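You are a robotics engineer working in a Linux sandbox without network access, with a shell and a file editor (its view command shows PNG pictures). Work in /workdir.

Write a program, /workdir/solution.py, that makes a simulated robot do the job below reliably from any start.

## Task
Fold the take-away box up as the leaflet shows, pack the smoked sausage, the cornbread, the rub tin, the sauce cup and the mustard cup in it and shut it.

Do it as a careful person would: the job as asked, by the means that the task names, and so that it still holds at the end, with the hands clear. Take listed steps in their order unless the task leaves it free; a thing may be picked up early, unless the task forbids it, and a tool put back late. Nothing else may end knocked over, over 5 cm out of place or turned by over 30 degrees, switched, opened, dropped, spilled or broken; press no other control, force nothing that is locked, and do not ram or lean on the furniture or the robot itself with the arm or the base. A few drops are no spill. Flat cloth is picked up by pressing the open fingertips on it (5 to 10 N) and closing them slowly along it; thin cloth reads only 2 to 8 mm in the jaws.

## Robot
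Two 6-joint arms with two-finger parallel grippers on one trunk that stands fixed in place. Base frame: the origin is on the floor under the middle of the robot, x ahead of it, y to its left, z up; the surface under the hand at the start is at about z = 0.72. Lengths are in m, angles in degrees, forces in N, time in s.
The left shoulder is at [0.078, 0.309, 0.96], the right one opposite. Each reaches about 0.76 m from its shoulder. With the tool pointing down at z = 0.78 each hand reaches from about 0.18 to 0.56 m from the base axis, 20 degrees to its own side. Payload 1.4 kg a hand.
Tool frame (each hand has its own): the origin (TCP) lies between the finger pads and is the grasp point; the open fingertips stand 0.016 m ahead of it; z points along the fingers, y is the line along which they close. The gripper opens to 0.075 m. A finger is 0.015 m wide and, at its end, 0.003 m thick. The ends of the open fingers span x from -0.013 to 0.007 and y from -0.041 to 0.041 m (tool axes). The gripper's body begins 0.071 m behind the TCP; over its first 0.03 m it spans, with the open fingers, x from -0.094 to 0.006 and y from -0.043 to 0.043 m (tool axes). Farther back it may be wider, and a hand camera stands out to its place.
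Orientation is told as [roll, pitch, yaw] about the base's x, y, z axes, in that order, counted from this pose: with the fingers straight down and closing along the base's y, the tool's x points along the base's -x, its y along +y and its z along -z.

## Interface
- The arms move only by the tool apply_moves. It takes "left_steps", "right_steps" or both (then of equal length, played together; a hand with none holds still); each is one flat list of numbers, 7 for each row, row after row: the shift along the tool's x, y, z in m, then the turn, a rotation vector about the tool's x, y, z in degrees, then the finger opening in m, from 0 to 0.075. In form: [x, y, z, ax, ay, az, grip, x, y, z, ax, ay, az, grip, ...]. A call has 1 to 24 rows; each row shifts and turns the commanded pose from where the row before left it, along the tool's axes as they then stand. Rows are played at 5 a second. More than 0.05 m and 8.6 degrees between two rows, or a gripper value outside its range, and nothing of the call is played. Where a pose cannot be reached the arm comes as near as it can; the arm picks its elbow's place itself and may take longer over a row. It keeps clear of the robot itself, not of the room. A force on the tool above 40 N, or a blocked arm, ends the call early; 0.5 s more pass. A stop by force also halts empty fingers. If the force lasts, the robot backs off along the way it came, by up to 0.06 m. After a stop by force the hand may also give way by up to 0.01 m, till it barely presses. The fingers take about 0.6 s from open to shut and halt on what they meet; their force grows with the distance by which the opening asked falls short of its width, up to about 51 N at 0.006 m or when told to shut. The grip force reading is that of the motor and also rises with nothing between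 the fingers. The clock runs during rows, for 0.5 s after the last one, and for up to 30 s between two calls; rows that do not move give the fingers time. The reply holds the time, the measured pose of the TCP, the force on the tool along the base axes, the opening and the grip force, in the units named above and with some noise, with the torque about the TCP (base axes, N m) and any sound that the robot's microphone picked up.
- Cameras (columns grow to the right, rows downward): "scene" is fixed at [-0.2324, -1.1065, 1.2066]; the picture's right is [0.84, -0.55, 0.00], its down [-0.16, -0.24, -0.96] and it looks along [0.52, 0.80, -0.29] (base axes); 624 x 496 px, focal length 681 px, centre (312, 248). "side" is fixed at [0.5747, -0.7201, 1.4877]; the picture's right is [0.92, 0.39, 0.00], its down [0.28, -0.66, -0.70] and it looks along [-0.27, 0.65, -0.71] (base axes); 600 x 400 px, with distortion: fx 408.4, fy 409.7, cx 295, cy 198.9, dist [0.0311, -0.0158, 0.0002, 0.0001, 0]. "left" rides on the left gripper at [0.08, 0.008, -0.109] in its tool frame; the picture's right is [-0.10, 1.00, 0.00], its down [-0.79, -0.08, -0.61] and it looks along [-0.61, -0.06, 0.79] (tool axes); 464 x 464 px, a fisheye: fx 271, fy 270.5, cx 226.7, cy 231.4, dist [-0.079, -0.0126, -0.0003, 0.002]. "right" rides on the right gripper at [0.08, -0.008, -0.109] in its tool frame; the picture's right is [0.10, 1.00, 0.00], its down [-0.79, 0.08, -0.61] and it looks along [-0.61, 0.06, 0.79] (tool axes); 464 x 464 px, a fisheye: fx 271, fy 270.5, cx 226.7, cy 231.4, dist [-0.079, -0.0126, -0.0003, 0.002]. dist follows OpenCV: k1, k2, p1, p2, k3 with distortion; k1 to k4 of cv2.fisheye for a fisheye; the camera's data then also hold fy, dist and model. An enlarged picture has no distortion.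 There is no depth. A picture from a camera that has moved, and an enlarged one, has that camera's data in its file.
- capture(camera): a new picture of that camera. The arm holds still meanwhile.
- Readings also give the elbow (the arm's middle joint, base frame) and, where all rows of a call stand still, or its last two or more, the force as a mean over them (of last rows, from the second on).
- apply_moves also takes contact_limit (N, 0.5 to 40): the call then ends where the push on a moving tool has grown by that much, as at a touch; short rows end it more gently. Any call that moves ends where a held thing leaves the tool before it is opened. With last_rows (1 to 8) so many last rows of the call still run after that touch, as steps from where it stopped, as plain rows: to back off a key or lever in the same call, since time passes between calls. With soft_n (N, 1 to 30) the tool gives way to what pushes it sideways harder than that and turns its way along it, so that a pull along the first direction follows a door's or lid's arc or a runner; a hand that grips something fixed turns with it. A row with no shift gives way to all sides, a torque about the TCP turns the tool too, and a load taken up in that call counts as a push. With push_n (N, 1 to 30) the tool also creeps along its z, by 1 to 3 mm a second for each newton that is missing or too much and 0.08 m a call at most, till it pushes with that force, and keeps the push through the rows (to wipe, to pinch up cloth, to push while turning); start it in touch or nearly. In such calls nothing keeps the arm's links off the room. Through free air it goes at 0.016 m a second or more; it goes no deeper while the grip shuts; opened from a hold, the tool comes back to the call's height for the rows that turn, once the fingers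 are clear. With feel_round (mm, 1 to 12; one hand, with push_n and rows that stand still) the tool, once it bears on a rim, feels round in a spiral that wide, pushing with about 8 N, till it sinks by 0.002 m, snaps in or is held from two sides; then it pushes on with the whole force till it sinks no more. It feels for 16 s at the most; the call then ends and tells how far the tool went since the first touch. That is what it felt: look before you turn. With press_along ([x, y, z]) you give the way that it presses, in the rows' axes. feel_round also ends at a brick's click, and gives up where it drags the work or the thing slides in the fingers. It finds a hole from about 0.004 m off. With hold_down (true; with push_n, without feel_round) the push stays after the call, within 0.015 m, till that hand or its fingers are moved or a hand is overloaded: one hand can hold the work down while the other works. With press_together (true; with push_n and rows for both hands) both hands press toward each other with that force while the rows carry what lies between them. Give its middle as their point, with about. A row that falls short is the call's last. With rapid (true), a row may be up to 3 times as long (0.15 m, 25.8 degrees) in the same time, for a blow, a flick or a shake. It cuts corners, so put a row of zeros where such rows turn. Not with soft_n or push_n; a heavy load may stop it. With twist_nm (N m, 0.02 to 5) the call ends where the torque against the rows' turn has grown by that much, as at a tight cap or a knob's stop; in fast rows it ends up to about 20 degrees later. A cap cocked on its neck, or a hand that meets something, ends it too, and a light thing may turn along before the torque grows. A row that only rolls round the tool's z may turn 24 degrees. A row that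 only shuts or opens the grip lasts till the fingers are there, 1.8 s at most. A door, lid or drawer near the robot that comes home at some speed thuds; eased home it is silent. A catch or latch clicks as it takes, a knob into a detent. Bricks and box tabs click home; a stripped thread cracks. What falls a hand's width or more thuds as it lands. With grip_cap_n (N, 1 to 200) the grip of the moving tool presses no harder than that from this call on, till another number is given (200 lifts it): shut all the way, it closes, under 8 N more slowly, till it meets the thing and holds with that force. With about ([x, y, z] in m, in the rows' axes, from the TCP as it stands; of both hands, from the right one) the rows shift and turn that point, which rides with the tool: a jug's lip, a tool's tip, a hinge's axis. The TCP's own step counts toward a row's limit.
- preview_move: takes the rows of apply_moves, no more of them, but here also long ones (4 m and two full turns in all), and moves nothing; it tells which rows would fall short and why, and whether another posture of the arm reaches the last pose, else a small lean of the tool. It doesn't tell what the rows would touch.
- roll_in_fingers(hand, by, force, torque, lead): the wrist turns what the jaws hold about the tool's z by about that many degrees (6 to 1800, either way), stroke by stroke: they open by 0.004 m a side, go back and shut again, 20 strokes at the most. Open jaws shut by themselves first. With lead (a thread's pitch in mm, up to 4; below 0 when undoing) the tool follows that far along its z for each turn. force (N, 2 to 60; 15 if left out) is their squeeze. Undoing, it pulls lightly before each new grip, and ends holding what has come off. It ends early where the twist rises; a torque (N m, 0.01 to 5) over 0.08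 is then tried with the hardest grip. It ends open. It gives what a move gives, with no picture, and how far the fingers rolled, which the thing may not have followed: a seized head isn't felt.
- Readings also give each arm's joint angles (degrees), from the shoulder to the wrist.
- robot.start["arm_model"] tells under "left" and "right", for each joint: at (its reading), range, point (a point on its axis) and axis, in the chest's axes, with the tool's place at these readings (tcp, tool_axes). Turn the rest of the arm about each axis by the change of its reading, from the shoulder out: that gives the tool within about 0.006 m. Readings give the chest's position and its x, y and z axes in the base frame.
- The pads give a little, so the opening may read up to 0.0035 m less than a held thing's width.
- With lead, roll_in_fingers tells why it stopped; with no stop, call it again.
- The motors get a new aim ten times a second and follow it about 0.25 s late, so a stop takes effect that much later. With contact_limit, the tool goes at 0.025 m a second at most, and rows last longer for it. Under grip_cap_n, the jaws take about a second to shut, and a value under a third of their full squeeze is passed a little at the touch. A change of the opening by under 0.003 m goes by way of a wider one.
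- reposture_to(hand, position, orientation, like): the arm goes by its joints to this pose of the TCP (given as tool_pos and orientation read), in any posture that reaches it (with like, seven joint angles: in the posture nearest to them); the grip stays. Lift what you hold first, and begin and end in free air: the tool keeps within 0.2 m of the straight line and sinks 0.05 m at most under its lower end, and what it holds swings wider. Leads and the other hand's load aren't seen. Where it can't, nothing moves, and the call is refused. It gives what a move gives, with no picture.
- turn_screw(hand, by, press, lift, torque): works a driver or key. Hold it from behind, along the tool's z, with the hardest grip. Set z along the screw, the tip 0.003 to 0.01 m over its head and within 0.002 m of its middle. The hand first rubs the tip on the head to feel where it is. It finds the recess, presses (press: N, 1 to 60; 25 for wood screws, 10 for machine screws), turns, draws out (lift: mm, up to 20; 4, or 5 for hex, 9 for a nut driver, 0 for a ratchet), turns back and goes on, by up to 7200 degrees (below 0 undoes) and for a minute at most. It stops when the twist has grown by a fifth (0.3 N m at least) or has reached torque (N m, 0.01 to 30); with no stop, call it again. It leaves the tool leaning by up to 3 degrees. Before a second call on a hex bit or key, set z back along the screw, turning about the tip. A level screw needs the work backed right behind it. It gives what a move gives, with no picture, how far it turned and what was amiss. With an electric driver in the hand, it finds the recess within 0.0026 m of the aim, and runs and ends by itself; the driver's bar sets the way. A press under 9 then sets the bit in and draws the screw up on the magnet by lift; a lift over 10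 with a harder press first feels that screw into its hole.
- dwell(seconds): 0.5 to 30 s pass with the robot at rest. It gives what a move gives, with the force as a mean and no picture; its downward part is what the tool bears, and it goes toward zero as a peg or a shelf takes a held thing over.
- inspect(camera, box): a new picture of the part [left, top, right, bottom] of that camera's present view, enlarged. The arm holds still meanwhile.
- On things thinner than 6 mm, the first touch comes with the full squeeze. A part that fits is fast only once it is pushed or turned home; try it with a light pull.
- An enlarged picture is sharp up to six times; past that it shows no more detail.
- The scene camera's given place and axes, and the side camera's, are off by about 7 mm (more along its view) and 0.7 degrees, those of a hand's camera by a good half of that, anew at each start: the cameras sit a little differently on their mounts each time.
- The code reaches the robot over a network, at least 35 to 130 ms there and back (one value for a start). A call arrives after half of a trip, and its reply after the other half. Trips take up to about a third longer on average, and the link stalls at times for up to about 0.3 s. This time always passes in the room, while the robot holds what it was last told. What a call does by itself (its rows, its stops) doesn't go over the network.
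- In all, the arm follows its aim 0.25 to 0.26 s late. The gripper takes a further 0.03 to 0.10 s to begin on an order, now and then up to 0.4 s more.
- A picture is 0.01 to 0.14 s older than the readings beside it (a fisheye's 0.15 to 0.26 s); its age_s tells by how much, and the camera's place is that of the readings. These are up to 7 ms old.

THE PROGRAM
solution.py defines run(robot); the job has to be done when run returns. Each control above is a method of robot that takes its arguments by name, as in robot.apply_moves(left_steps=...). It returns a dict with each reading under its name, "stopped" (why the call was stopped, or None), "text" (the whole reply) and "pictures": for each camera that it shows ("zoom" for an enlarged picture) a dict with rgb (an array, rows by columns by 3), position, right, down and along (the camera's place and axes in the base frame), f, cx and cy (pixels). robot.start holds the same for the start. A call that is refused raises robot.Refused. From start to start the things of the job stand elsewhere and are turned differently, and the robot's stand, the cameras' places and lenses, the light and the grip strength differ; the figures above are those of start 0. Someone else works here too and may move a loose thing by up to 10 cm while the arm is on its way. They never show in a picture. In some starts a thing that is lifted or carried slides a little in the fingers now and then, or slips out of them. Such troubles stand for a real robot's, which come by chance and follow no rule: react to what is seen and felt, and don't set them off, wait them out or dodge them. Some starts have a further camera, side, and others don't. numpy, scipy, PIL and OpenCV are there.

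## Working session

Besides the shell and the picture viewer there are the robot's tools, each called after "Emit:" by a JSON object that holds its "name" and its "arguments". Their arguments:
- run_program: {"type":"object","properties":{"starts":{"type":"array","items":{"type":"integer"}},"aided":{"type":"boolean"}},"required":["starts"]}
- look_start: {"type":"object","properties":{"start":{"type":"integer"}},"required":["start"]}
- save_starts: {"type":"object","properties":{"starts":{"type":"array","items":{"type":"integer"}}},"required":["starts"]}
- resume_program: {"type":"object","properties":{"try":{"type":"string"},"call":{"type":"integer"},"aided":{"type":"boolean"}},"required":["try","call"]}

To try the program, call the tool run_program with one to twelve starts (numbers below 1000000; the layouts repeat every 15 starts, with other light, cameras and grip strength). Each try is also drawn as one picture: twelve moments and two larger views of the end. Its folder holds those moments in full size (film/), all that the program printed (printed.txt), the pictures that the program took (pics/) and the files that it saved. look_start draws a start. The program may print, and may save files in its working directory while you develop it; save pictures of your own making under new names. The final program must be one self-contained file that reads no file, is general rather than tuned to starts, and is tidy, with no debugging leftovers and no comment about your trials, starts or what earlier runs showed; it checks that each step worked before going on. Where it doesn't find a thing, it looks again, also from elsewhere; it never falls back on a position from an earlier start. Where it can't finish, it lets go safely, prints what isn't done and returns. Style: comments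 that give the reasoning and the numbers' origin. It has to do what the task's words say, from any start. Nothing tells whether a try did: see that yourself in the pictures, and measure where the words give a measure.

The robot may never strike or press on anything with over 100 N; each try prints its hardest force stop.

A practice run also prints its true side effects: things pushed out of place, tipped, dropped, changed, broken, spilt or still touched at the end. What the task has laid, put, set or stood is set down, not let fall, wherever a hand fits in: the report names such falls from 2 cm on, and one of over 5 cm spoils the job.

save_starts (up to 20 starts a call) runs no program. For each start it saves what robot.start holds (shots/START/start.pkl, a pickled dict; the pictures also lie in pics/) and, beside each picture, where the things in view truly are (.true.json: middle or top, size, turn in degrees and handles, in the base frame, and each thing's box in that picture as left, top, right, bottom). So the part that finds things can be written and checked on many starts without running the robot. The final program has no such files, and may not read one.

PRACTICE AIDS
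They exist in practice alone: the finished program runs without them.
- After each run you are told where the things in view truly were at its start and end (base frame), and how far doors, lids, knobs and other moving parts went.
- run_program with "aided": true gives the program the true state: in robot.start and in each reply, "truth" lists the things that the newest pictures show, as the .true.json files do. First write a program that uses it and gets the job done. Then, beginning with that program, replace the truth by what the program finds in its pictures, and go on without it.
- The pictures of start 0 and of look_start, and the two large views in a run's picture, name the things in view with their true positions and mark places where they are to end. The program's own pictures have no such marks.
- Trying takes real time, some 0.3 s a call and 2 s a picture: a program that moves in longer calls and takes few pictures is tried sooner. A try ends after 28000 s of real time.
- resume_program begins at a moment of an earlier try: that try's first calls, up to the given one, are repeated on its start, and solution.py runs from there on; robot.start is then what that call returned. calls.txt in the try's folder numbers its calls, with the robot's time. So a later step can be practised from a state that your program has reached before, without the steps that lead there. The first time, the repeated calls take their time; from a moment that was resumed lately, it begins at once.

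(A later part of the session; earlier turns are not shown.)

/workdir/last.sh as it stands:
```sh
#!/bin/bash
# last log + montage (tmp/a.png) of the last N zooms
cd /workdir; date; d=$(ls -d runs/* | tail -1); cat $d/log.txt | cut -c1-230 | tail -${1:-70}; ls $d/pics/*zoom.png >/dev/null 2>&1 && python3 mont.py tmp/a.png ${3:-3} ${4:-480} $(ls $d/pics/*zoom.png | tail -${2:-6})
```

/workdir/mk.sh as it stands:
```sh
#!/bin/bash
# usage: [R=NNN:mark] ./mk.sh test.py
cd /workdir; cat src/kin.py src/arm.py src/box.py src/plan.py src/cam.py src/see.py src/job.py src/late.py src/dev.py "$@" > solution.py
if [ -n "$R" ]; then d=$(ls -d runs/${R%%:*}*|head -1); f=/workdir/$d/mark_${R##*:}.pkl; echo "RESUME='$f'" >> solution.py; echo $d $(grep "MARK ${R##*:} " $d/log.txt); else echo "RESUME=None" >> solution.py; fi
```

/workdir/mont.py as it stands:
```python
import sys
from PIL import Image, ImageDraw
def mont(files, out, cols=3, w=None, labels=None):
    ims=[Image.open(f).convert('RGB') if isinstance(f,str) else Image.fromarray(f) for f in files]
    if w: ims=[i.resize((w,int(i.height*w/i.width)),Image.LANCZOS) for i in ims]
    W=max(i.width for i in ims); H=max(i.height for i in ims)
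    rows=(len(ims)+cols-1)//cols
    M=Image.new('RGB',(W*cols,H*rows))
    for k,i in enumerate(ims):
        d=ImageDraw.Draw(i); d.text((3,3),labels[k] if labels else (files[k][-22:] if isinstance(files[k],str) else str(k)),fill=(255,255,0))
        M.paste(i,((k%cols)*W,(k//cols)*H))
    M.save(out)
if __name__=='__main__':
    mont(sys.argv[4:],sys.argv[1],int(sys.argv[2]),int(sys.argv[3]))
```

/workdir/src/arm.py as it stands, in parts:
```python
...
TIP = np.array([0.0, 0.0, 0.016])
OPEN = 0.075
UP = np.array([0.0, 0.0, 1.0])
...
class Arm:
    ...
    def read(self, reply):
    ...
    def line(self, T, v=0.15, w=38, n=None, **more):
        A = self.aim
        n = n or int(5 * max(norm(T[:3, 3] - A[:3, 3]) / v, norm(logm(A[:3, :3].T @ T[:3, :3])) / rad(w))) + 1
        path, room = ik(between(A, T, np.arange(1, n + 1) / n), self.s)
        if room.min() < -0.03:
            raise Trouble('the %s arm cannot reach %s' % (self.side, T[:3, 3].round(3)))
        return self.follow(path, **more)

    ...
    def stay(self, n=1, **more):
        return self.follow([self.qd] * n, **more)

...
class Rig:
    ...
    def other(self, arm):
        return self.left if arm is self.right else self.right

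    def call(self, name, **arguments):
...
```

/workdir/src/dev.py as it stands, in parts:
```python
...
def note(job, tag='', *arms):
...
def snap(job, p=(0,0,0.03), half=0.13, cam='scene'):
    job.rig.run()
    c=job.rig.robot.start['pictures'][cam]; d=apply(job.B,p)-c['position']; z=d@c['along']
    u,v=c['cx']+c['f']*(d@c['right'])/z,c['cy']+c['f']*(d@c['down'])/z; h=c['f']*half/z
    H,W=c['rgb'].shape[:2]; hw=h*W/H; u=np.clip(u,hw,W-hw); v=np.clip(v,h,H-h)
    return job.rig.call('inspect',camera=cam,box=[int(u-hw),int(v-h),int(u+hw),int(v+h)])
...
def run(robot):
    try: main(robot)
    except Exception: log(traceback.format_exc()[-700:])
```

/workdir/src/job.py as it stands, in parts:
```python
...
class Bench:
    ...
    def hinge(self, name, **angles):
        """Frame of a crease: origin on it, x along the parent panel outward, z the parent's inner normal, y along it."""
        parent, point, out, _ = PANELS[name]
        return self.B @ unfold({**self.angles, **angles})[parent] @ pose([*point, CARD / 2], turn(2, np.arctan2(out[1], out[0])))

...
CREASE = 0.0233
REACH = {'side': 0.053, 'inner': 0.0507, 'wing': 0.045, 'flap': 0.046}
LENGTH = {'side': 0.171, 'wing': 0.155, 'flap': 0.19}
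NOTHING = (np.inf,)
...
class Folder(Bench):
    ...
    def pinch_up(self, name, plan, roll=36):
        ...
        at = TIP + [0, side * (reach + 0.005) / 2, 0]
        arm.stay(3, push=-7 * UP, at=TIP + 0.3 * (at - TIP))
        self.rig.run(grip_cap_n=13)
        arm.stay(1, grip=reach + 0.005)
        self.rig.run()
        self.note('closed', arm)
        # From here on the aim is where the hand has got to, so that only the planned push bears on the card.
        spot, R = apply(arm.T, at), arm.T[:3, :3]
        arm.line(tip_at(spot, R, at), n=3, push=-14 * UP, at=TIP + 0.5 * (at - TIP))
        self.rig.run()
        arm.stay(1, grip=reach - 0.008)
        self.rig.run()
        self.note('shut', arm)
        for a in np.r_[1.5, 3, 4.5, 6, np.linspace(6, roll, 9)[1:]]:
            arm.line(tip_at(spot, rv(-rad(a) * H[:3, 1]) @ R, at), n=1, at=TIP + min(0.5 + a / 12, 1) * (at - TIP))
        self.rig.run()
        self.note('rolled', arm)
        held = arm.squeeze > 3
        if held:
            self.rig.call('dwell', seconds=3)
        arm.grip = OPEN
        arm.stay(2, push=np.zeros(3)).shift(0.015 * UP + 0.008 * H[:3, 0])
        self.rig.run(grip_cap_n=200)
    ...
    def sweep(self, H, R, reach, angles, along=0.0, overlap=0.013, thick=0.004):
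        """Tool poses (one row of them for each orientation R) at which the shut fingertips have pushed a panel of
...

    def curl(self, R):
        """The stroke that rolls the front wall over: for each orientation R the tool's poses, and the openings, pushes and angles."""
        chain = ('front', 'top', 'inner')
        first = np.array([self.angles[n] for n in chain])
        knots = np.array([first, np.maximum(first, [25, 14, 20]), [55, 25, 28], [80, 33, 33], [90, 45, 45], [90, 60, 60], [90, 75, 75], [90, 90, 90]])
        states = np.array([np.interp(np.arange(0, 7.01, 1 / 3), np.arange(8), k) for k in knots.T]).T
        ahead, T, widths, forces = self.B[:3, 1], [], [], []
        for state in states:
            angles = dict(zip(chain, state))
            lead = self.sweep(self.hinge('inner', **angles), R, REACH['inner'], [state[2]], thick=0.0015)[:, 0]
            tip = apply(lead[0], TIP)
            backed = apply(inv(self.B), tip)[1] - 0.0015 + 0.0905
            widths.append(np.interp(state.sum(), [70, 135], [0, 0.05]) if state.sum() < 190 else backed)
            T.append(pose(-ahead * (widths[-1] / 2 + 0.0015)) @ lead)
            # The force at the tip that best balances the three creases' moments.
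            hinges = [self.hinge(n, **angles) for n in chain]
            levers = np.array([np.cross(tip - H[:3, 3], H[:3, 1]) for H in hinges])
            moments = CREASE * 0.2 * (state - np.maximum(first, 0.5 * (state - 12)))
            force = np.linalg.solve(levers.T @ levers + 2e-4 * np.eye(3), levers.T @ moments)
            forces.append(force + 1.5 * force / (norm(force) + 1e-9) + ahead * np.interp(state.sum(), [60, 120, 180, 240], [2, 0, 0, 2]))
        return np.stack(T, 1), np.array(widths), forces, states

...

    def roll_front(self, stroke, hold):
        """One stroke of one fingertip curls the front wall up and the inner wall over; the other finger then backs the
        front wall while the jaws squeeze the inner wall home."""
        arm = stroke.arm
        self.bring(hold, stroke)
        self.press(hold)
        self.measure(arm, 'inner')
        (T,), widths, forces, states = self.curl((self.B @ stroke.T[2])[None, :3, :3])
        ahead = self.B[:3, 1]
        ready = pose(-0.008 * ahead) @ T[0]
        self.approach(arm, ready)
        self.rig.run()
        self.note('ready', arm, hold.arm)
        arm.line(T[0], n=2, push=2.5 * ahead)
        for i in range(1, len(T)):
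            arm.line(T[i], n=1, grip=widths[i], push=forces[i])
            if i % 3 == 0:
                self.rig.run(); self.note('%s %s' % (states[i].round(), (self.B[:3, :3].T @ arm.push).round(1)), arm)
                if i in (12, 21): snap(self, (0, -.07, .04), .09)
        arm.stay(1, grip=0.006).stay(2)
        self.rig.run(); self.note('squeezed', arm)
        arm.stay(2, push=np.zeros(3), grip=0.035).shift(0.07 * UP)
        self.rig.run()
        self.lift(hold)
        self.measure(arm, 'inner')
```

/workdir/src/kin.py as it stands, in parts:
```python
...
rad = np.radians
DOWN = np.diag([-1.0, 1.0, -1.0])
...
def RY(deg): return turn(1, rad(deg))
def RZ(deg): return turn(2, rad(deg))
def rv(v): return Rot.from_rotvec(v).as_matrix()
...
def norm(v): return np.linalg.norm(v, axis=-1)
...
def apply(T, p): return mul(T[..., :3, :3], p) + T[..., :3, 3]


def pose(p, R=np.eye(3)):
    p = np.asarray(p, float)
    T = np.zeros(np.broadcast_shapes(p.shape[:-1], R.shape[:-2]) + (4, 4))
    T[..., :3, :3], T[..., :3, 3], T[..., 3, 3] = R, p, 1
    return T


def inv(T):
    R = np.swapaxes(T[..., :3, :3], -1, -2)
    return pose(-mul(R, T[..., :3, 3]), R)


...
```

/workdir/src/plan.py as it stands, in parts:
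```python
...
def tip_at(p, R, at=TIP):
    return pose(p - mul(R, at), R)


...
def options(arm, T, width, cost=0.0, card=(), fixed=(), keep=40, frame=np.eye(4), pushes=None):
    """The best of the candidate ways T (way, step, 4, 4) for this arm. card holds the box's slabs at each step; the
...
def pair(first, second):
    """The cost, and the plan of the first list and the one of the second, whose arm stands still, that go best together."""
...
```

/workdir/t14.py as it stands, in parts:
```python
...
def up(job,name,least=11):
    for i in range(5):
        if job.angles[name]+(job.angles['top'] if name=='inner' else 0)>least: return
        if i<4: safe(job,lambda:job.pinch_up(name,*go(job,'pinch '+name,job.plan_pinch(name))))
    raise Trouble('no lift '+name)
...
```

```bash
cd /workdir && cat place.py && cat tmp/p4.py && tail -30 runs/042_start22/log.txt && cat src/kin.py
```

```text
# cost of plans vs. box placement (no obstacles). usage: from place import *
import os,pickle,time,sys,numpy as np
_st=pickle.load(open('/workdir/runs/037_start22/survey.pkl','rb'))[0]
os.chdir('/tmp'); _n=__name__; exec(open('/workdir/solution.py').read()); log=print
class _R: start=_st; Refused=KeyError
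def make(x,y,yaw,**ang):
    j=Job(_R); j.B=pose([x,y,.72],RZ(yaw)); j.bare=np.ones(GRID.shape[:2]); j.angles.update(ang); j.goods={}
    for a in j.rig.arms: a.qd=j.home(a)
    return j
def why(j,p,card=None):
    a=p.arm; C=p.C[:len(p.q)]; T=fk(p.q,a.s)
    return '%s c%.1f room%.0f body%.0f tab%.0f z%s x%s'%(a.side[0],p.cost,np.degrees(ik(T,a.s)[1].min()),body_gap(C).min()*1e3,(C[...,2]-RADII-TABLE)[:,4:].min()*1e3,T[-1,:3,2].round(1),T[-1,:3,0].round(1))
SIDES={'side+':90,'side-':90}
EARS={**SIDES,**{e+s:82 for e in('front ear','back ear') for s in'+-'}}
FRONT={**EARS,'front':90,'top':90,'inner':90,'front ear+':90,'front ear-':90}
ALL={**FRONT,'flap':95,'wing+':82,'wing-':82}
def marked(f,**ang):
    global RESUME; RESUME=f; j=restore(_R)[0]; j.angles.update(ang); return j
import sys; sys.path.insert(0,'/workdir')
from place import *
j=marked('/workdir/runs/041_start22/mark_s7.pkl',inner=12,top=-1)
for j in (j,make(.42,0,180,**EARS,inner=10,top=2),make(.42,.1,160,**EARS,inner=10,top=2),make(.42,.05,205,**EARS,inner=10,top=2)):
  t=time.time(); b=j.plan_front(); print(b[0],why(j,b[1]),why(j,b[2]),b[2].grip,apply(b[2].T[1],TIP).round(3),time.time()-t)
  print((arm_gap(b[1].C[:,None],b[2].C[-3::2])*1e3).round().T)
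  print(j.inland(apply(j.B,[[0,.035,0],[.03,.06,0]])))
PLAN pinch inner 1.72 [('l', 1.67)]
275 t437 closed l 3,-144,3/3,-202,1 e 3,-4,2 F -1,-0,16 w58 g6 |  | dB -1,-3 0
277 t444 shut l 4,-152,3/4,-201,0 e 0,-4,-0 F -0,-1,12 w49 g11 |  
278 t447 rolled l 2,-153,6/2,-192,33 e -1,-4,1 F 1,-0,16 w48 g11 | inner=32 top=6 
  look l 17 0.81 [-1.  3. -1.] [ 0.3 -0.4 -0.2]
283 t455 measure inner | inner=12 top=-1 side-=86 
PLAN front 9.47 [('l', 0.97), ('r', 0.41)]
  look l 11 1.00 [-7.  2. -1.] [ 0.1 -0.3 -1.1]
290 t465 measure inner |  
294 t469 ready l 4,-215,4 e 4,-3,-2 F -0,0,1 w0 g38 r -15,92,4/-34,20,4 e 6,-4,1 F -0,0,21 w75 g0 |  
295 t471 [25. 14. 20.] [-0.   4.3  1.1] l -2,-170,65 e -2,3,6 F 1,-3,-2 w0 g38 | inner=31 top=12 front=21 
296 t472 [55. 25. 28.] [ 0.   3.7 -0.5] l -4,-107,96/-5,-137,96 e -4,7,7 F 3,-4,2 w29 g0 | inner=43 top=17 front=54 side-=84 frontE+=84 frontE-=83 
297 t474 [80. 33. 33.] [ 0.   3.5 -2. ] l -5,-57,90/-5,-106,88 e -5,12,4 F 1,-2,2 w50 g0 | inner=38 top=15 front=90 side-=83 frontE+=91 frontE-=91 
n front
    up(job,'inner',9); job.roll_front(*go(job,'front',job.plan_front())); assert job.angles['inner']>80
                       ~~~~~~~~~~~~~~^^^^^^^^^^^^^^^^^^^^^^^^^^^^^^^^^^^
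  File "solution.py", line 1213, in roll_front
    self.rig.run(); self.note('%s %s' % (states[i].round(), (self.B[:3, :3].T @ arm.push).round(1)), arm)
    ~~~~~~~~~~~~^^
  File "solution.py", line 255, in run
    raise Trouble('a move fell short: %s' % (reply['stopped'] or [l for l in reply['text'].split('\n') if 'reach' in l][0]))
<run_path>.Trouble: a move fell short: left hand out of reach, approached as far as the arm can: row 2 (row 2: the arm would meet the other arm; short by 0.012 m and 1.0 degrees)

import re

import cv2
import numpy as np
from scipy.ndimage import gaussian_filter1d as smooth
from scipy.spatial.transform import Rotation as Rot

rad = np.radians
DOWN = np.diag([-1.0, 1.0, -1.0])
LINKS = np.array([0.264, 0.25225, 0.074])
CRANK = 0.24018
WRIST = np.array([0.044, 0.0, 0.1663])
LIMITS = rad([[-148, -88, 2, -88, 2, -118], [173, 118, 175, 88, 178, 118]])


def turn(axis, a):
    """Rotation matrices about the x (0), y (1) or z (2) axis by the angles a."""
    a = np.asarray(a, float)
    R = np.zeros(a.shape + (3, 3))
    j, k = (axis + 1) % 3, (axis + 2) % 3
    R[..., axis, axis] = 1
    R[..., j, j] = R[..., k, k] = np.cos(a)
    R[..., k, j] = np.sin(a)
    R[..., j, k] = -np.sin(a)
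    return R


def RX(deg): return turn(0, rad(deg))
def RY(deg): return turn(1, rad(deg))
def RZ(deg): return turn(2, rad(deg))
def rv(v): return Rot.from_rotvec(v).as_matrix()
def logm(R): return Rot.from_matrix(R).as_rotvec()
def norm(v): return np.linalg.norm(v, axis=-1)
def unit(v): return np.asarray(v, float) / norm(v)[..., None]
def mul(R, v): return (R @ np.asarray(v, float)[..., None])[..., 0]
def apply(T, p): return mul(T[..., :3, :3], p) + T[..., :3, 3]


def pose(p, R=np.eye(3)):
    p = np.asarray(p, float)
    T = np.zeros(np.broadcast_shapes(p.shape[:-1], R.shape[:-2]) + (4, 4))
    T[..., :3, :3], T[..., :3, 3], T[..., 3, 3] = R, p, 1
    return T


def inv(T):
    R = np.swapaxes(T[..., :3, :3], -1, -2)
    return pose(-mul(R, T[..., :3, 3]), R)


def between(A, B, t):
    return pose(A[:3, 3] + np.multiply.outer(t, B[:3, 3] - A[:3, 3]),
                A[:3, :3] @ rv(np.multiply.outer(t, logm(A[:3, :3].T @ B[:3, :3]))))


def frames(q, s):
    """Poses of upper arm, forearm, the two wrist links and the tool; s is 1 for the right arm, -1 for the left."""
    A = turn(2, s * q[..., 0])
    p = np.array([0.06, -0.3 * s, 0.96]) + 0.02 * A[..., 0]
    out = []
    for a, length in zip((q[..., 1], q[..., 1] + q[..., 2] - CRANK, q[..., 1:4].sum(-1)), LINKS):
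        R = A @ turn(1, a)
        out.append(pose(p, R))
        p = p + length * R[..., 2]
    R = R @ turn(0, s * (q[..., 4] - np.pi / 2))
    out.append(pose(p, R))
    R = R @ turn(2, s * q[..., 5])
    return out + [pose(p + R @ WRIST, R)]


def fk(q, s):
    return frames(q, s)[4]


def jacobian(q, s):
    F = frames(q, s)
    axes = np.array([[0, 0, s], F[0][:3, 1], F[1][:3, 1], F[2][:3, 1], s * F[3][:3, 0], s * F[3][:3, 2]])
    points = np.array([[0.06, -0.3 * s, 0]] + [F[i][:3, 3] for i in (0, 1, 2, 3, 3)])
    return np.vstack([np.cross(axes, F[4][:3, 3] - points).T, axes.T])


def ik(T, s):
    """Joint angles (elbow up) for tool poses, and how far the worst joint is from its end (below 0: out of reach)."""
    W = T[..., :3, 3] - T[..., :3, :3] @ WRIST - [0.06, -0.3 * s, 0.96]
    az = np.arctan2(W[..., 1], W[..., 0])
    M = turn(2, -az) @ T[..., :3, :3]
    pitch = np.arctan2(M[..., 0, 2], M[..., 2, 2]) % (2 * np.pi)
    u = np.hypot(W[..., 0], W[..., 1]) - 0.02 - LINKS[2] * np.sin(pitch)
    v = W[..., 2] - LINKS[2] * np.cos(pitch)
    c = (u * u + v * v - LINKS[0] ** 2 - LINKS[1] ** 2) / (2 * LINKS[0] * LINKS[1])
    bend = np.arccos(np.clip(c, -1, 1))
    q2 = np.arctan2(u, v) - np.arctan2(LINKS[1] * np.sin(bend), LINKS[0] + LINKS[1] * np.cos(bend))
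    q = np.stack([s * az, q2, bend + CRANK, pitch - q2 - bend - CRANK,
                  np.pi / 2 - s * np.arcsin(np.clip(M[..., 1, 2], -1, 1)), s * np.arctan2(M[..., 1, 0], M[..., 1, 1])], -1)
    room = np.minimum(q - LIMITS[0], LIMITS[1] - q).min(-1)
    return q, np.minimum(room, np.where(c < 1, bend - 0.25, 0.75 - c))
```

```bash
cd /workdir && python3 - <<'E'
s=open('src/job.py').read()
a=s.index("    def curl(self, R):"); b=s.index("    def roll_front(")
new='''    def curl(self, R, slant):
        """The stroke that rolls the front wall over: for each orientation R the tool's poses, and the openings, pushes and
        angles. Till near the end the hand slants back by so many degrees, which leaves room for the other one."""
        chain = ('front', 'top', 'inner')
        first = np.array([self.angles[n] for n in chain])
        knots = np.array([first, np.maximum(first, [25, 12, 28]), [55, 18, 38], [85, 22, 42], [90, 35, 55], [90, 52, 70], [90, 70, 82], [90, 88, 90]])
        states = np.array([np.interp(np.arange(0, 7.01, 1 / 3), np.arange(8), k) for k in knots.T]).T
        ahead, T, widths, forces = self.B[:3, 1], [], [], []
        for state in states:
            angles = dict(zip(chain, state))
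            back = rv(rad(slant) * np.interp(state.sum(), [190, 260], [1, 0]) * self.B[:3, 0])
            lead = self.sweep(self.hinge('inner', **angles), back @ R, REACH['inner'], [state[2]], thick=0.0015)[:, 0]
            tip, across = apply(lead[0], TIP), back @ ahead
            backed = (apply(inv(self.B), tip)[1] - 0.0015 + 0.0905) / (across @ ahead)
            widths.append(np.interp(state.sum(), [70, 140], [0, 0.055]) if state.sum() < 190 else backed)
            T.append(pose(-across * (widths[-1] / 2 + 0.0015)) @ lead)
            # The force at the tip that best balances the three creases' moments.
            hinges = [self.hinge(n, **angles) for n in chain]
            levers = np.array([np.cross(tip - H[:3, 3], H[:3, 1]) for H in hinges])
            moments = CREASE * 0.2 * (state - np.maximum(first, 0.5 * (state - 12)))
            force = np.linalg.solve(levers.T @ levers + 2e-4 * np.eye(3), levers.T @ moments)
            forces.append(force + 1.0 * force / (norm(force) + 1e-9) + ahead * np.interp(state.sum(), [60, 120, 150, 190, 240], [2, 0, -1, 0, 2]))
        return np.stack(T, 1), np.array(widths), forces, states

    def plan_front(self):
        leans = np.array([0, 12, -12, 24, -24, 36, -36])
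        R = np.concatenate([self.B[:3, :3] @ RY(leans) @ RZ(flip) @ DOWN for flip in (0, 180)])
        card, best = [self.card(('front', 'top', 'inner'))] * 10, NOTHING
        for arm in self.rig.arms:
            strokes = []
            for slant in (0, 14, 28):
                T, widths, forces, _ = self.curl(R, slant)
                ready = pose(-0.008 * self.B[:3, 1]) @ T[:, :1]
                ways = np.concatenate([pose(0.07 * UP) @ ready, ready, T[:, ::3]], 1)
                for stroke in options(arm, ways, np.r_[0, 0, widths[::3]], np.tile((leans / 40) ** 2, 2) + slant / 60, card, self.fixed,
                                      40, self.B, [0 * UP] * 2 + forces[::3]):
                    stroke.choice = self.B[:3, :3].T @ R[stroke.index], slant
                    strokes.append(stroke)
            holds = self.holds(self.rig.other(arm), [(x, y) for x in (0, 0.03, -0.03) for y in (0.035, 0.06)], card[0], (OPEN, 0.03)) if strokes else []
            best = min(best, pair(strokes, holds), key=lambda b: b[0])
        return best

'''
s=s[:a]+new+s[b:]
s=s.replace("self.curl((self.B @ stroke.T[2])[None, :3, :3])","self.curl((self.B[:3, :3] @ stroke.choice[0])[None], stroke.choice[1])")
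open('src/job.py','w').write(s)
E
R=041_start22:s7 ./mk.sh t14.py; sed -i 's/b\[2\].grip,/b[1].choice[1],b[2].grip,/' tmp/p4.py; python3 tmp/p4.py
```

```text
runs/041_start22 MARK s7 266
2.0662124554159047 l c0.4 room51 body81 tab21 z[ 0.2 -0.  -1. ] x[-1.   0.1 -0.2] r c0.6 room31 body139 tab19 z[-0.2  0.4 -0.9] x[ 0.4 -0.8 -0.5] 14 0.03 [-0.     0.06   0.003] 0.7076380252838135
[[184. 174. 166. 139. 108.  59.  46.  33.  25.  27. 184. 174. 161. 129.  96.  53.  42.  31.  27.  46.]
 [206. 190. 182. 161. 124.  73.  60.  57.  48.  47. 206. 190. 177. 152. 111.  67.  57.  54.  43.  58.]]
[0.17  0.135]
1.5050763555115194 l c0.5 room40 body152 tab17 z[ 0. -0. -1.] x[-1.  0. -0.] r c0.0 room48 body121 tab21 z[ 0.3 -0.  -1. ] x[-1.   0.  -0.3] 28 0.075 [-0.     0.06   0.003] 0.6085641384124756
[[186. 191. 183. 147. 105.  55.  41.  45.  29.  23. 186. 191. 177. 134.  94.  48.  41.  43.  25.  33.]
 [193. 198. 190. 150. 115.  69.  60.  45.  36.  37. 193. 198. 184. 138. 106.  64.  58.  49.  48.  42.]]
[1. 1.]
2.047441316811099 l c0.6 room27 body163 tab18 z[ 0.2 -0.1 -1. ] x[-0.9  0.3 -0.2] r c0.4 room38 body172 tab19 z[-0.2  0.5 -0.9] x[ 0.4 -0.8 -0.5] 28 0.03 [0.    0.06  0.003] 0.49375224113464355
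[[199. 193. 185. 155. 110.  61.  53.  46.  27.  21. 199. 193. 177. 139.  95.  54.  51.  37.  25.  32.]
 [223. 220. 212. 181. 133.  82.  67.  70.  51.  46. 223. 220. 205. 157. 117.  73.  62.  64.  52.  51.]]
[1. 1.]
1.6403261801386322 l c0.3 room31 body38 tab21 z[ 0.2  0.1 -1. ] x[-0.9 -0.4 -0.2] r c0.1 room23 body174 tab21 z[ 0.3 -0.  -1. ] x[-1.   0.1 -0.3] 14 0.075 [-0.03   0.06   0.003] 0.8862497806549072
[[176. 163. 156. 134. 108.  60.  45.  38.  26.  20. 176. 163. 151. 128.  92.  53.  42.  38.  27.  37.]
 [190. 184. 177. 149. 110.  72.  51.  44.  28.  22. 190. 184. 173. 133.  99.  65.  48.  42.  26.  35.]]
[1. 1.]
```

Emit:
{"name": "resume_program", "arguments": {"try": "runs/041_start22", "call": 266, "aided": true}}

```text
start 22: the program ran to its end; ended at 486 s after 42 calls; force stops 0; side effects: none; picture: runs/043_start22/film.png
truly, at the start (base frame, m): take-away box middle [0.418, -0.008, 0.721], turned -179.0 degrees; smoked sausage middle [0.302, 0.27, 0.739], turned -102.0 degrees; take-away box inside top [0.418, -0.009, 0.723], turned -179.0 degrees; cornbread middle [0.327, 0.388, 0.741], turned 168.0 degrees; rub tin middle [0.532, -0.447, 0.739], turned -91.0 degrees; sauce cup middle [0.362, -0.442, 0.742], turned -91.0 degrees; mustard cup middle [0.447, -0.445, 0.742], turned -91.0 degrees; take-away box right front ear middle [0.287, 0.104, 0.721], turned to -0.0 degrees (shut 90.0, open 0.0); take-away box right side middle [0.289, -0.011, 0.721], turned to 0.0 degrees (shut 90.0, open 0.0); take-away box front wall middle [0.415, 0.108, 0.721], turned to -0.0 degrees (shut 90.0, open 0.0); take-away box wall top middle [0.414, 0.138, 0.721], turned to -0.0 degrees (shut 90.0, open 0.0); take-away box inner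 wall middle [0.414, 0.167, 0.721], turned to -0.0 degrees (shut 90.0, open 0.0); sauce board middle [0.447, -0.445, 0.724], turned -91.0 degrees; take-away box right back ear middle [0.292, -0.126, 0.721], turned to 0.0 degrees (shut 90.0, open 0.0); take-away box left front ear middle [0.543, 0.11, 0.721], turned to -0.0 degrees (shut 90.0, open 0.0); take-away box back wall middle [0.42, -0.123, 0.721], turned to -0.0 degrees (shut 90.0, open 0.0)
truly, at the end (base frame, m): take-away box middle [0.368, -0.002, 0.721], turned 177.0 degrees; smoked sausage middle [0.282, 0.284, 0.739], turned -109.0 degrees; take-away box inside top [0.368, -0.004, 0.723], turned 177.0 degrees; cornbread middle [0.322, 0.397, 0.741], turned 160.0 degrees; rub tin middle [0.532, -0.447, 0.739], turned -91.0 degrees; sauce cup middle [0.362, -0.442, 0.742], turned -91.0 degrees; mustard cup middle [0.447, -0.445, 0.742], turned -91.0 degrees; take-away box inner wall middle [0.374, 0.11, 0.789], turned to 67.2 degrees (shut 90.0, open 0.0); take-away box wall top middle [0.374, 0.123, 0.765], turned to 7.6 degrees (shut 90.0, open 0.0); take-away box front wall middle [0.373, 0.104, 0.742], turned to 50.1 degrees (shut 90.0, open 0.0); take-away box right back ear middle [0.289, -0.087, 0.75], turned to 82.9 degrees (shut 90.0, open 0.0); take-away box right front ear middle [0.299, 0.09, 0.75], turned to 84.2 degrees (shut 90.0, open 0.0); take-away box left back ear middle [0.438, -0.098, 0.75], turned to 77.8 degrees (shut 90.0, open 0.0); take-away box back wall middle [0.362, -0.118, 0.722], turned to 0.2 degrees (shut 90.0, open 0.0); take-away box left front ear middle [0.447, 0.083, 0.75], turned to 83.7 degrees (shut 90.0, open 0.0); take-away box right side middle [0.265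, 0.003, 0.748], turned to 86.3 degrees (shut 90.0, open 0.0)
truly, parts that move: take-away box right front ear turns from 90 (shut) to 0 (open) degrees: -0 at the start, -0 to 107.2 on the way, 84.2 at the end; take-away box right side turns from 90 (shut) to 0 (open) degrees: 0 at the start, 0 to 86.3 on the way, 86.3 at the end; take-away box front wall turns from 90 (shut) to 0 (open) degrees: -0 at the start, -0.2 to 91.8 on the way, 50.1 at the end; take-away box wall top turns from 90 (shut) to 0 (open) degrees: -0 at the start, -1.2 to 18.2 on the way, 7.6 at the end; take-away box inner wall turns from 90 (shut) to 0 (open) degrees: -0 at the start, -0.1 to 123.9 on the way, 67.2 at the end; take-away box right back ear turns from 90 (shut) to 0 (open) degrees: 0 at the start, 0 to 83 on the way, 82.9 at the end; take-away box left front ear turns from 90 (shut) to 0 (open) degrees: -0 at the start, -0 to 100.7 on the way, 83.7 at the end; take-away box back wall turns from 90 (shut) to 0 (open) degrees: -0 at the start, -0.1 to 0.3 on the way, 0.2 at the end
```

```bash
cd /workdir; ./last.sh; ls runs/043_start22/pics | tail
```

```text
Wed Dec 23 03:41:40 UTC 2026
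PLAN pinch inner 1.72 [('l', 1.67)]
  look l 19 0.70 [-1.  2. -0.] [ 0.2 -0.2 -0.7]
275 t437 closed l 4,-145,3/4,-202,0 e 4,-5,1 F -1,-1,13 w57 g5 |  | dB -1,-3 0
277 t444 shut l 4,-153,3/4,-201,0 e -0,-3,0 F 1,-1,12 w48 g8 | inner=1 
278 t447 rolled l 3,-154,6/3,-192,32 e -1,-4,1 F 0,0,15 w47 g8 | inner=32 top=6 
  look l 17 0.77 [-1.  3. -1.] [ 0.3 -0.3 -0.2]
283 t455 measure inner | inner=11 top=-1 
PLAN front 2.07 [('l', 0.54), ('r', 0.64)]
  look r 26 0.84 [ 3.  5. -0.] [ 0.1 -0.1  0.5]
  look l 18 0.95 [-8.  0. -1.] [ 0.3 -0.5 -1.3]
290 t466 measure inner |  
294 t471 ready l 4,-208,5 e 4,-1,0 F 0,1,1 w0 g43 r -12,52,5/14,66,5 e 3,-1,2 F -1,3,21 w29 g0 |  
295 t472 [25. 12. 28.] [ 0.   4.5 -0.1] l -1,-165,64 e -1,0,4 F 1,-4,-0 w0 g43 | inner=34 top=14 front=20 
296 t473 [55. 18. 38.] [ 0.   3.2 -1.2] l -1,-112,90/-1,-144,82 e -1,0,2 F 2,-4,1 w33 g0 | inner=46 top=17 front=48 
297 t475 [85. 22. 42.] [-0.   2.1 -1.9] l -1,-54,87/-2,-108,73 e -1,8,4 F 3,-1,3 w55 g0 | inner=44 top=16 front=86 frontE+=89 frontE-=89 side-=82 
298 t476 [90. 35. 55.] [-0.   2.  -3.8] l -1,-42,67/-1,-95,53 e -1,7,4 F 1,-2,4 w55 g0 | inner=63 top=18 front=91 frontE+=91 frontE-=92 
300 t477 [90. 52. 70.] [-0.   1.9 -5.8] l -0,-48,60/-0,-87,52 e -0,3,18 F 4,-5,18 w40 g0 | inner=73 top=17 frontE+=99 frontE-=96 
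301 t478 [90. 70. 82.] [-0.   1.7 -8.5] l 0,-59,53/1,-87,51 e 0,4,28 F 4,-6,29 w28 g3 | inner=84 front=92 frontE+=107 frontE-=101 
302 t480 [90. 88. 90.] [ -0.   -1.2 -11.9] l 5,-70,47/5,-91,46 e 5,4,29 F 4,-2,34 w21 g52 | top=3 inner=105 frontE+=99 frontE-=96 side-=82 
304 t481 squeezed l 4,-87,46 e 4,-2,29 F 3,0,37 w10 g29 | top=11 inner=124 front=90 frontE+=90 frontE-=90 side-=85 
308 t486 measure inner | inner=67 top=8 front=50 frontE+=84 frontE-=84 
Traceback (most recent call last):
  File "solution.py", line 1456, in run
    try: main(robot)
         ~~~~^^^^^^^
  File "solution.py", line 1497, in main
    steps[i]()
    ~~~~~~~~^^
  File "solution.py", line 1485, in front
    up(job,'inner',9); job.roll_front(*go(job,'front',job.plan_front())); assert job.angles['inner']>80
                                                                                 ^^^^^^^^^^^^^^^^^^^^^^
AssertionError

329_right.json
329_right.png
332_left.json
332_left.png
342_zoom.json
342_zoom.png
346_zoom.json
346_zoom.png
351_left.json
351_left.png
```

View /workdir/tmp/a.png

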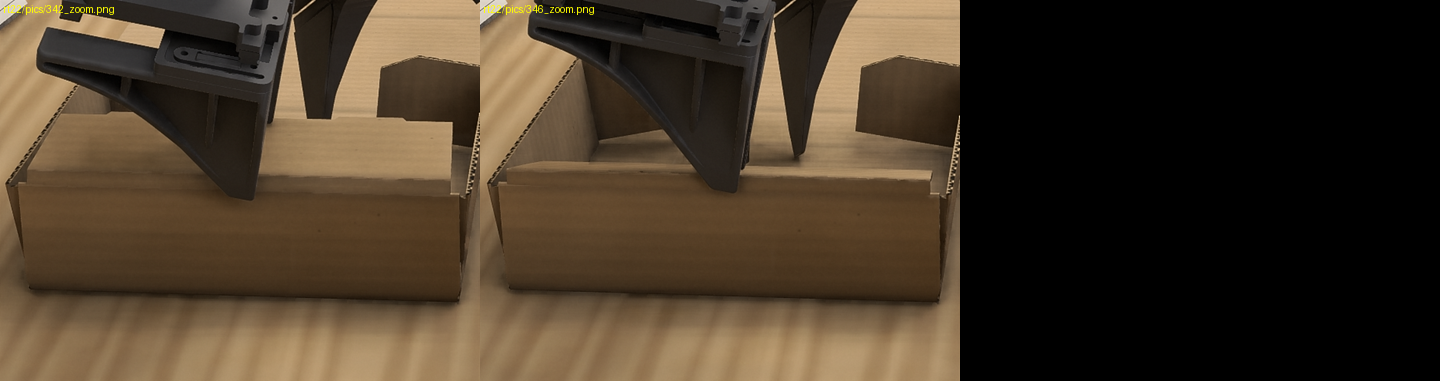

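```bash
cd /workdir; grep -H "top=" runs/0[2-4]*/log.txt | cut -c6-200 | sed 's/_start//; s/log.txt://' | tail -50
```

```text
0295/74 a93 | l -79,-92,41 e -14,-2,12 F -0,-5,3 w0 g39 | frontE-=2 side-=120 front=-0 top=1 inner=1 | dB 1,1 0
0315/105 rolled | l 9,-144,3/8,-181,30 e 7,-1,-3 F 5,-2,17 w45 g0 | top=3 inner=-2 frontE-=93 side-=89 | dB -1,-5 0
0315/113 rolled | l 8,-140,3/7,-176,32 e 7,6,-4 F 5,-1,16 w46 g0 | top=4 frontE-=99 side-=92 | dB -0,-1 0
0315/121 [25. 14. 20.] [0.  4.7 0.5] | l -25,-139,81 e -25,34,22 F -0,-1,-0 w0 g35 | top=6 inner=0 | dB 0,0 0
0325/105 r12 | l 8,-136,2/6,-199,14 e 7,0,1 F 3,-2,25 w64 g7 | inner=8 top=8 | dB -0,-4 0
0325/106 r24 | l 7,-146,4/6,-195,26 e 6,-5,1 F 1,0,19 w54 g4 | inner=14 top=16 | dB -0,-4 0
0325/109 off | l 4,-153,16/5,-209,66 e 1,-13,4 F -1,1,-1 w75 g0 | inner=9 top=2 | dB -0,-5 -1
0325/116 [25. 14. 20.] [-0.   4.5  0.9] | l -7,-171,64 e -4,2,5 F 1,-5,0 w0 g39 | inner=33 top=21 front=16 | dB 0,0 1
0325/117 [55. 25. 28.] [ 0.   3.8 -0.9] | l -8,-101,95/-9,-130,94 e -6,13,6 F 1,-3,1 w29 g0 | inner=35 top=30 front=57 | dB 0,0 1
0325/118 [80. 33. 33.] [-0.   3.4 -2.2] | l -7,-53,88/-8,-108,86 e -5,12,2 F 1,-2,1 w56 g1 | inner=33 top=28 front=88 side-=78 frontE-=92 frontE+=91 | dB 0,0 1
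0325/119 [90. 45. 45.] [ 0.   2.5 -4.3] | l -5,-45,67/-6,-95,67 e -5,2,4 F 1,-4,6 w50 g0 | inner=65 top=21 front=91 frontE-=94 frontE+=94 | dB 0,0 1
0325/121 [90. 60. 60.] [-0.   2.2 -6.2] | l -5,-44,62/-6,-85,62 e -4,5,19 F 3,-1,20 w41 g2 | top=26 side-=79 | dB 0,0 1
0325/123 [90. 75. 75.] [-0.   1.7 -8.9] | l -9,-59,55/-10,-87,56 e -9,2,29 F 5,-2,30 w28 g3 | inner=66 top=27 frontE-=95 | dB 0,0 0
0325/125 [90. 90. 90.] [ -0.   -1.7 -12.1] | l -18,-76,52/-18,-88,53 e -18,4,36 F 7,0,35 w12 g8 | top=30 inner=65 side-=80 | dB 0,0 0
0325/127 squeezed | l -20,-83,53 e -20,3,36 F 6,-1,34 w8 g11 | top=33 inner=62 frontE+=96 | dB 0,0 0
0325/129 rolled | | inner=40 top=18 front=76 frontE-=86 frontE+=86 | dB 0,5 0
0365/122 rolled 0.040 | l 34,-142,5/33,-182,30 e 5,1,-0 F 1,1,16 w47 g0 | top=5 inner=-1 | dB 1,-4 0
0365/137 shut | l 37,-136,2/36,-201,3 e 7,4,0 F 3,-3,24 w64 g12 | top=6 | dB 0,0 0
0365/138 rolled 0.040 | l 36,-145,5/35,-188,36 e 5,1,1 F 3,1,17 w53 g13 | inner=15 top=26 | dB 0,1 0
0365/140 off | l 31,-159,16/32,-218,62 e 1,-14,4 F -1,2,-0 w75 g0 | inner=0 top=7 | dB 0,0 0
0365/147 rolled 0.041 | l 34,-143,5/33,-185,38 e 4,2,2 F 1,-1,17 w53 g9 | inner=18 top=26 | dB 0,0 0
0365/149 off | l 32,-156,16/32,-213,64 e 2,-12,4 F -1,1,0 w75 g0 | inner=3 top=8 | dB -0,-1 0
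04122/276 t447 rolled l 3,-148,4/3,-191,35 e 3,-5,3 F 3,-1,20 w52 g14 | inner=26 top=15 
04122/281 t455 measure inner | inner=10 top=2 
04122/291 t469 [25. 14. 20.] [0.  4.4 1. ] l -4,-171,61 e -4,2,2 F 1,-4,-1 w0 g38 | inner=27 top=16 front=18 
04122/292 t470 [55. 25. 28.] [-0.   3.8 -0.8] l -5,-111,90/-5,-140,90 e -5,3,1 F 2,-4,3 w29 g0 | inner=40 top=30 front=45 
04122/293 t472 [80. 33. 33.] [-0.   3.4 -2.2] l -6,-55,88/-5,-111,87 e -5,10,3 F 1,-1,2 w56 g0 | inner=37 top=27 front=83 frontE-=88 frontE+=88 side+=84 
04222/278 t447 rolled l 2,-153,6/2,-192,33 e -1,-4,1 F 1,-0,16 w48 g11 | inner=32 top=6 
04222/283 t455 measure inner | inner=12 top=-1 side-=86 
04222/295 t471 [25. 14. 20.] [-0.   4.3  1.1] l -2,-170,65 e -2,3,6 F 1,-3,-2 w0 g38 | inner=31 top=12 front=21 
04222/296 t472 [55. 25. 28.] [ 0.   3.7 -0.5] l -4,-107,96/-5,-137,96 e -4,7,7 F 3,-4,2 w29 g0 | inner=43 top=17 front=54 side-=84 frontE+=84 frontE-=83 
04222/297 t474 [80. 33. 33.] [ 0.   3.5 -2. ] l -5,-57,90/-5,-106,88 e -5,12,4 F 1,-2,2 w50 g0 | inner=38 top=15 front=90 side-=83 frontE+=91 frontE-=91 
04322/278 t447 rolled l 3,-154,6/3,-192,32 e -1,-4,1 F 0,0,15 w47 g8 | inner=32 top=6 
04322/283 t455 measure inner | inner=11 top=-1 
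04322/295 t472 [25. 12. 28.] [ 0.   4.5 -0.1] l -1,-165,64 e -1,0,4 F 1,-4,-0 w0 g43 | inner=34 top=14 front=20 
04322/296 t473 [55. 18. 38.] [ 0.   3.2 -1.2] l -1,-112,90/-1,-144,82 e -1,0,2 F 2,-4,1 w33 g0 | inner=46 top=17 front=48 
04322/297 t475 [85. 22. 42.] [-0.   2.1 -1.9] l -1,-54,87/-2,-108,73 e -1,8,4 F 3,-1,3 w55 g0 | inner=44 top=16 front=86 frontE+=89 frontE-=89 side-=82 
04322/298 t476 [90. 35. 55.] [-0.   2.  -3.8] l -1,-42,67/-1,-95,53 e -1,7,4 F 1,-2,4 w55 g0 | inner=63 top=18 front=91 frontE+=91 frontE-=92 
04322/300 t477 [90. 52. 70.] [-0.   1.9 -5.8] l -0,-48,60/-0,-87,52 e -0,3,18 F 4,-5,18 w40 g0 | inner=73 top=17 frontE+=99 frontE-=96 
04322/302 t480 [90. 88. 90.] [ -0.   -1.2 -11.9] l 5,-70,47/5,-91,46 e 5,4,29 F 4,-2,34 w21 g52 | top=3 inner=105 frontE+=99 frontE-=96 side-=82 
04322/304 t481 squeezed l 4,-87,46 e 4,-2,29 F 3,0,37 w10 g29 | top=11 inner=124 front=90 frontE+=90 frontE-=90 side-=85 
04322/308 t486 measure inner | inner=67 top=8 front=50 frontE+=84 frontE-=84 
```

```bash
cd /workdir
python3 - <<'E'
s=open('src/job.py').read()
s=s.replace("REACH = {'side': 0.053, 'inner': 0.0507,","REACH = {'side': 0.053, 'top': 0.061, 'inner': 0.0507,")
s=s.replace("[85, 22, 42], [90, 35, 55], [90, 52, 70], [90, 70, 82], [90, 88, 90]])","[85, 28, 36], [90, 40, 50], [90, 52, 66], [90, 62, 82], [90, 70, 95]])")
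s=s.replace("np.maximum(first, [25, 12, 28]), [55, 18, 38]","np.maximum(first, [25, 18, 22]), [55, 26, 32]")
s=s.replace("- 0.0015 + 0.0905) / (across @ ahead)","- 0.0015 + 0.099) / (across @ ahead)")
s=s.replace("np.interp(state.sum(), [70, 140], [0, 0.055]) if state.sum() < 190 else backed","np.interp(state.sum(), [70, 140], [0, 0.06]) if state.sum() < 175 else backed")
s=s.replace("np.interp(state.sum(), [190, 260], [1, 0])","np.interp(state.sum(), [190, 250], [1, 0])")
s=s.replace("[60, 120, 150, 190, 240], [2, 0, -1, 0, 2]","[60, 120, 150, 190], [2, 0, -1, 0]")
s=s.replace("""        arm.stay(1, grip=0.006).stay(2)
        self.rig.run(); self.note('squeezed', arm)
""","""        tips = apply(inv(self.B), apply(T[-1], TIP))
        arm.line(tip_at(apply(self.B, [tips[0], -0.0855, 0.018]), T[-1][:3, :3]), n=3, grip=0.012, push=-4 * UP)
        self.rig.run(); self.note('closing', arm)
        arm.stay(1, grip=0.0).stay(2)
        self.rig.run(); self.note('squeezed', arm); snap(self, (0, -.07, .04), .09)
        arm.stay(3, push=-15 * UP)
        self.rig.run(); self.note('down', arm)
        self.rig.call('dwell', seconds=4); self.note('held', arm)
""")
s=s.replace("if i in (12, 21): snap","if i in (21,): snap")
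open('src/job.py','w').write(s)
s=open('t14.py').read()
s=s.replace("job.angles['top'] if name=='inner'","job.angles['inner'] if name=='top'").replace("up(job,'inner',9)","up(job,'top',8)")
open('t14.py','w').write(s)
E
R=041_start22:s7 ./mk.sh t14.py; python3 tmp/p4.py | head -4
```

```text
runs/041_start22 MARK s7 266
1.2202719391624814 l c0.2 room46 body106 tab20 z[ 0. -0. -1.] x[-1.   0.1 -0. ] r c0.0 room53 body68 tab21 z[ 0.3 -0.  -1. ] x[-1.   0.1 -0.3] 14 0.075 [-0.     0.06   0.003] 0.8392059803009033
[[157. 168. 160. 117.  76.  42.  36.  35.  25.  23. 157. 168. 155. 104.  67.  38.  35.  32.  27.  32.]
 [164. 173. 166. 121.  85.  46.  31.  29.  30.  35. 164. 173. 160. 109.  76.  41.  29.  35.  44.  39.]]
[0.17  0.135]
```

Emit:
{"name": "resume_program", "arguments": {"try": "runs/041_start22", "call": 266, "aided": true}}

```text
start 22: the program ran to its end; ended at 505 s after 60 calls; force stops 0; side effects: none; picture: runs/044_start22/film.png
truly, at the start (base frame, m): take-away box middle [0.418, -0.008, 0.721], turned -179.0 degrees; smoked sausage middle [0.302, 0.27, 0.739], turned -102.0 degrees; take-away box inside top [0.418, -0.009, 0.723], turned -179.0 degrees; cornbread middle [0.327, 0.388, 0.741], turned 168.0 degrees; rub tin middle [0.532, -0.447, 0.739], turned -91.0 degrees; sauce cup middle [0.362, -0.442, 0.742], turned -91.0 degrees; mustard cup middle [0.447, -0.445, 0.742], turned -91.0 degrees; take-away box right front ear middle [0.287, 0.104, 0.721], turned to -0.0 degrees (shut 90.0, open 0.0); take-away box right side middle [0.289, -0.011, 0.721], turned to 0.0 degrees (shut 90.0, open 0.0); take-away box front wall middle [0.415, 0.108, 0.721], turned to -0.0 degrees (shut 90.0, open 0.0); take-away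 box wall top middle [0.414, 0.138, 0.721], turned to -0.0 degrees (shut 90.0, open 0.0); take-away box inner wall middle [0.414, 0.167, 0.721], turned to -0.0 degrees (shut 90.0, open 0.0); sauce board middle [0.447, -0.445, 0.724], turned -91.0 degrees; take-away box right back ear middle [0.292, -0.126, 0.721], turned to 0.0 degrees (shut 90.0, open 0.0); take-away box left front ear middle [0.543, 0.11, 0.721], turned to -0.0 degrees (shut 90.0, open 0.0); take-away box back wall middle [0.42, -0.123, 0.721], turned to -0.0 degrees (shut 90.0, open 0.0)
truly, at the end (base frame, m): take-away box middle [0.369, -0.001, 0.722], turned 178.0 degrees; smoked sausage middle [0.281, 0.286, 0.739], turned -109.0 degrees; take-away box inside top [0.369, -0.003, 0.723], turned 178.0 degrees; cornbread middle [0.322, 0.399, 0.741], turned 160.0 degrees; rub tin middle [0.532, -0.447, 0.739], turned -91.0 degrees; sauce cup middle [0.362, -0.442, 0.742], turned -91.0 degrees; mustard cup middle [0.447, -0.445, 0.742], turned -91.0 degrees; take-away box inner wall middle [0.376, 0.174, 0.722], turned to -0.1 degrees (shut 90.0, open 0.0); take-away box wall top middle [0.375, 0.145, 0.722], turned to 0.6 degrees (shut 90.0, open 0.0); take-away box front wall middle [0.374, 0.115, 0.722], turned to -0.1 degrees (shut 90.0, open 0.0); take-away box left front ear middle [0.449, 0.086, 0.751], turned to 80.5 degrees (shut 90.0, open 0.0); take-away box right front ear middle [0.299, 0.092, 0.75], turned to 82.3 degrees (shut 90.0, open 0.0); take-away box left side middle [0.474, -0.005, 0.748], turned to 83.6 degrees (shut 90.0, open 0.0); serving board middle [0.296, 0.329, 0.725], turned 160.0 degrees; take-away box right side middle [0.266, 0.003, 0.748], turned to 86.0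 degrees (shut 90.0, open 0.0); take-away box lid flap middle [0.355, -0.333, 0.722], turned to 0.0 degrees (shut 90.0, open 0.0)
truly, parts that move: take-away box right front ear turns from 90 (shut) to 0 (open) degrees: -0 at the start, -0 to 82.8 on the way, 82.3 at the end; take-away box right side turns from 90 (shut) to 0 (open) degrees: 0 at the start, 0 to 86.1 on the way, 86 at the end; take-away box front wall turns from 90 (shut) to 0 (open) degrees: -0 at the start, -0.1 to -0 on the way, -0.1 at the end; take-away box wall top turns from 90 (shut) to 0 (open) degrees: -0 at the start, -0.3 to 1.1 on the way, 0.6 at the end; take-away box inner wall turns from 90 (shut) to 0 (open) degrees: -0 at the start, -0.4 to 1.4 on the way, -0.1 at the end; take-away box right back ear turns from 90 (shut) to 0 (open) degrees: 0 at the start, 0 to 83 on the way, 83 at the end; take-away box left front ear turns from 90 (shut) to 0 (open) degrees: -0 at the start, -0 to 81.1 on the way, 80.5 at the end; take-away box back wall turns from 90 (shut) to 0 (open) degrees: -0 at the start, -0.1 to -0 on the way, -0.1 at the end
```

```bash
cd /workdir && ./last.sh
```

```text
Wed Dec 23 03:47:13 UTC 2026
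PLAN pinch top 2.68 [('l', 2.6)]
  look l 18 0.75 [-1.  1. -1.] [ 0.6 -0.3 -0.5]
275 t436 closed l 4,-137,4/3,-207,1 e 4,0,3 F 4,3,21 w70 g0 |  
277 t440 shut l 8,-149,4/6,-202,1 e 3,-3,0 F -1,1,7 w53 g4 |  | dB 0,-2 0
278 t443 rolled l 6,-148,5/5,-190,34 e 1,-2,-3 F -0,0,15 w52 g0 |  
  look l 17 0.68 [-1.  2. -0.] [ 0.2 -0.3 -0.3]
282 t447 measure top |  
PLAN pinch top 2.63 [('l', 2.63)]
  look l 19 0.76 [-2.  2. -0.] [ 0.3 -0.3 -0.4]
290 t456 closed l 7,-137,4/6,-205,1 e 6,2,2 F 3,2,18 w68 g4 |  | dB -1,-2 0
292 t460 shut l 10,-148,4/9,-202,1 e 3,-4,-0 F -2,-0,8 w54 g5 |  
293 t463 rolled l 7,-147,4/6,-191,34 e 0,-3,-3 F 1,-1,13 w53 g0 |  
  look l 19 0.73 [ 0.  2. -1.] [ 0.2 -0.3 -0.4]
297 t467 measure top |  
PLAN pinch top 3.30 [('l', 3.3)]
  look l 16 0.67 [-1. -0.  0.] [ 0.1 -0.   0.2]
304 t475 closed l 6,-136,3/5,-203,-1 e 6,3,1 F 3,-0,17 w68 g2 |  
306 t479 shut l 8,-146,3/7,-200,1 e 2,-3,1 F -2,-1,6 w54 g4 |  
307 t482 rolled l 6,-145,3/5,-189,33 e -0,-3,-3 F 1,-1,14 w53 g0 | inner=1 
  look l 18 0.69 [-2. -1.  0.] [ 0.2 -0.2 -0.3]
311 t486 measure top |  
PLAN pinch top 3.25 [('l', 3.21)]
  look l 14 0.93 [4. 0. 1.] [-0.1 -0.1  0.6]
319 t495 closed l -26,-137,4/-27,-204,0 e 3,2,2 F 3,1,14 w67 g2 |  | dB -2,-1 0
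321 t498 shut l -23,-149,4/-23,-203,0 e 3,-5,-0 F -3,-1,8 w54 g5 | top=1 
322 t501 rolled l -25,-148,3/-25,-192,32 e 1,-4,-4 F -1,-1,12 w52 g0 | inner=-0 
  look l 15 0.94 [6. 1. 1.] [0.  0.1 1. ]
326 t505 measure top |  
Traceback (most recent call last):
  File "solution.py", line 1462, in run
    try: main(robot)
         ~~~~^^^^^^^
  File "solution.py", line 1503, in main
    steps[i]()
    ~~~~~~~~^^
  File "solution.py", line 1491, in front
    up(job,'top',8); job.roll_front(*go(job,'front',job.plan_front())); assert job.angles['inner']>80
    ~~^^^^^^^^^^^^^
  File "solution.py", line 1478, in up
    raise Trouble('no lift '+name)
<run_path>.Trouble: no lift top
```

```bash
cd /workdir && python3 - <<'E'
s=open('src/job.py').read()
s=s.replace("""        arm.line(tip_at(spot, R, at), n=3, push=-14 * UP, at=TIP + 0.5 * (at - TIP))
        self.rig.run()
        arm.stay(1, grip=reach - 0.008)""","""        firm = name == 'top'
        arm.line(tip_at(spot, R, at), n=3, push=-(14 + 7 * firm) * UP, at=TIP + (0.5 + 0.15 * firm) * (at - TIP))
        self.rig.run()
        arm.stay(1, grip=reach - 0.008 - 0.007 * firm)""")
s=s.replace("min(0.5 + a / 12, 1)","min(0.5 + 0.15 * firm + a / 12, 1)")
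open('src/job.py','w').write(s)
E
R=041_start22:s7 ./mk.sh t14.py
```

```text
runs/041_start22 MARK s7 266
```

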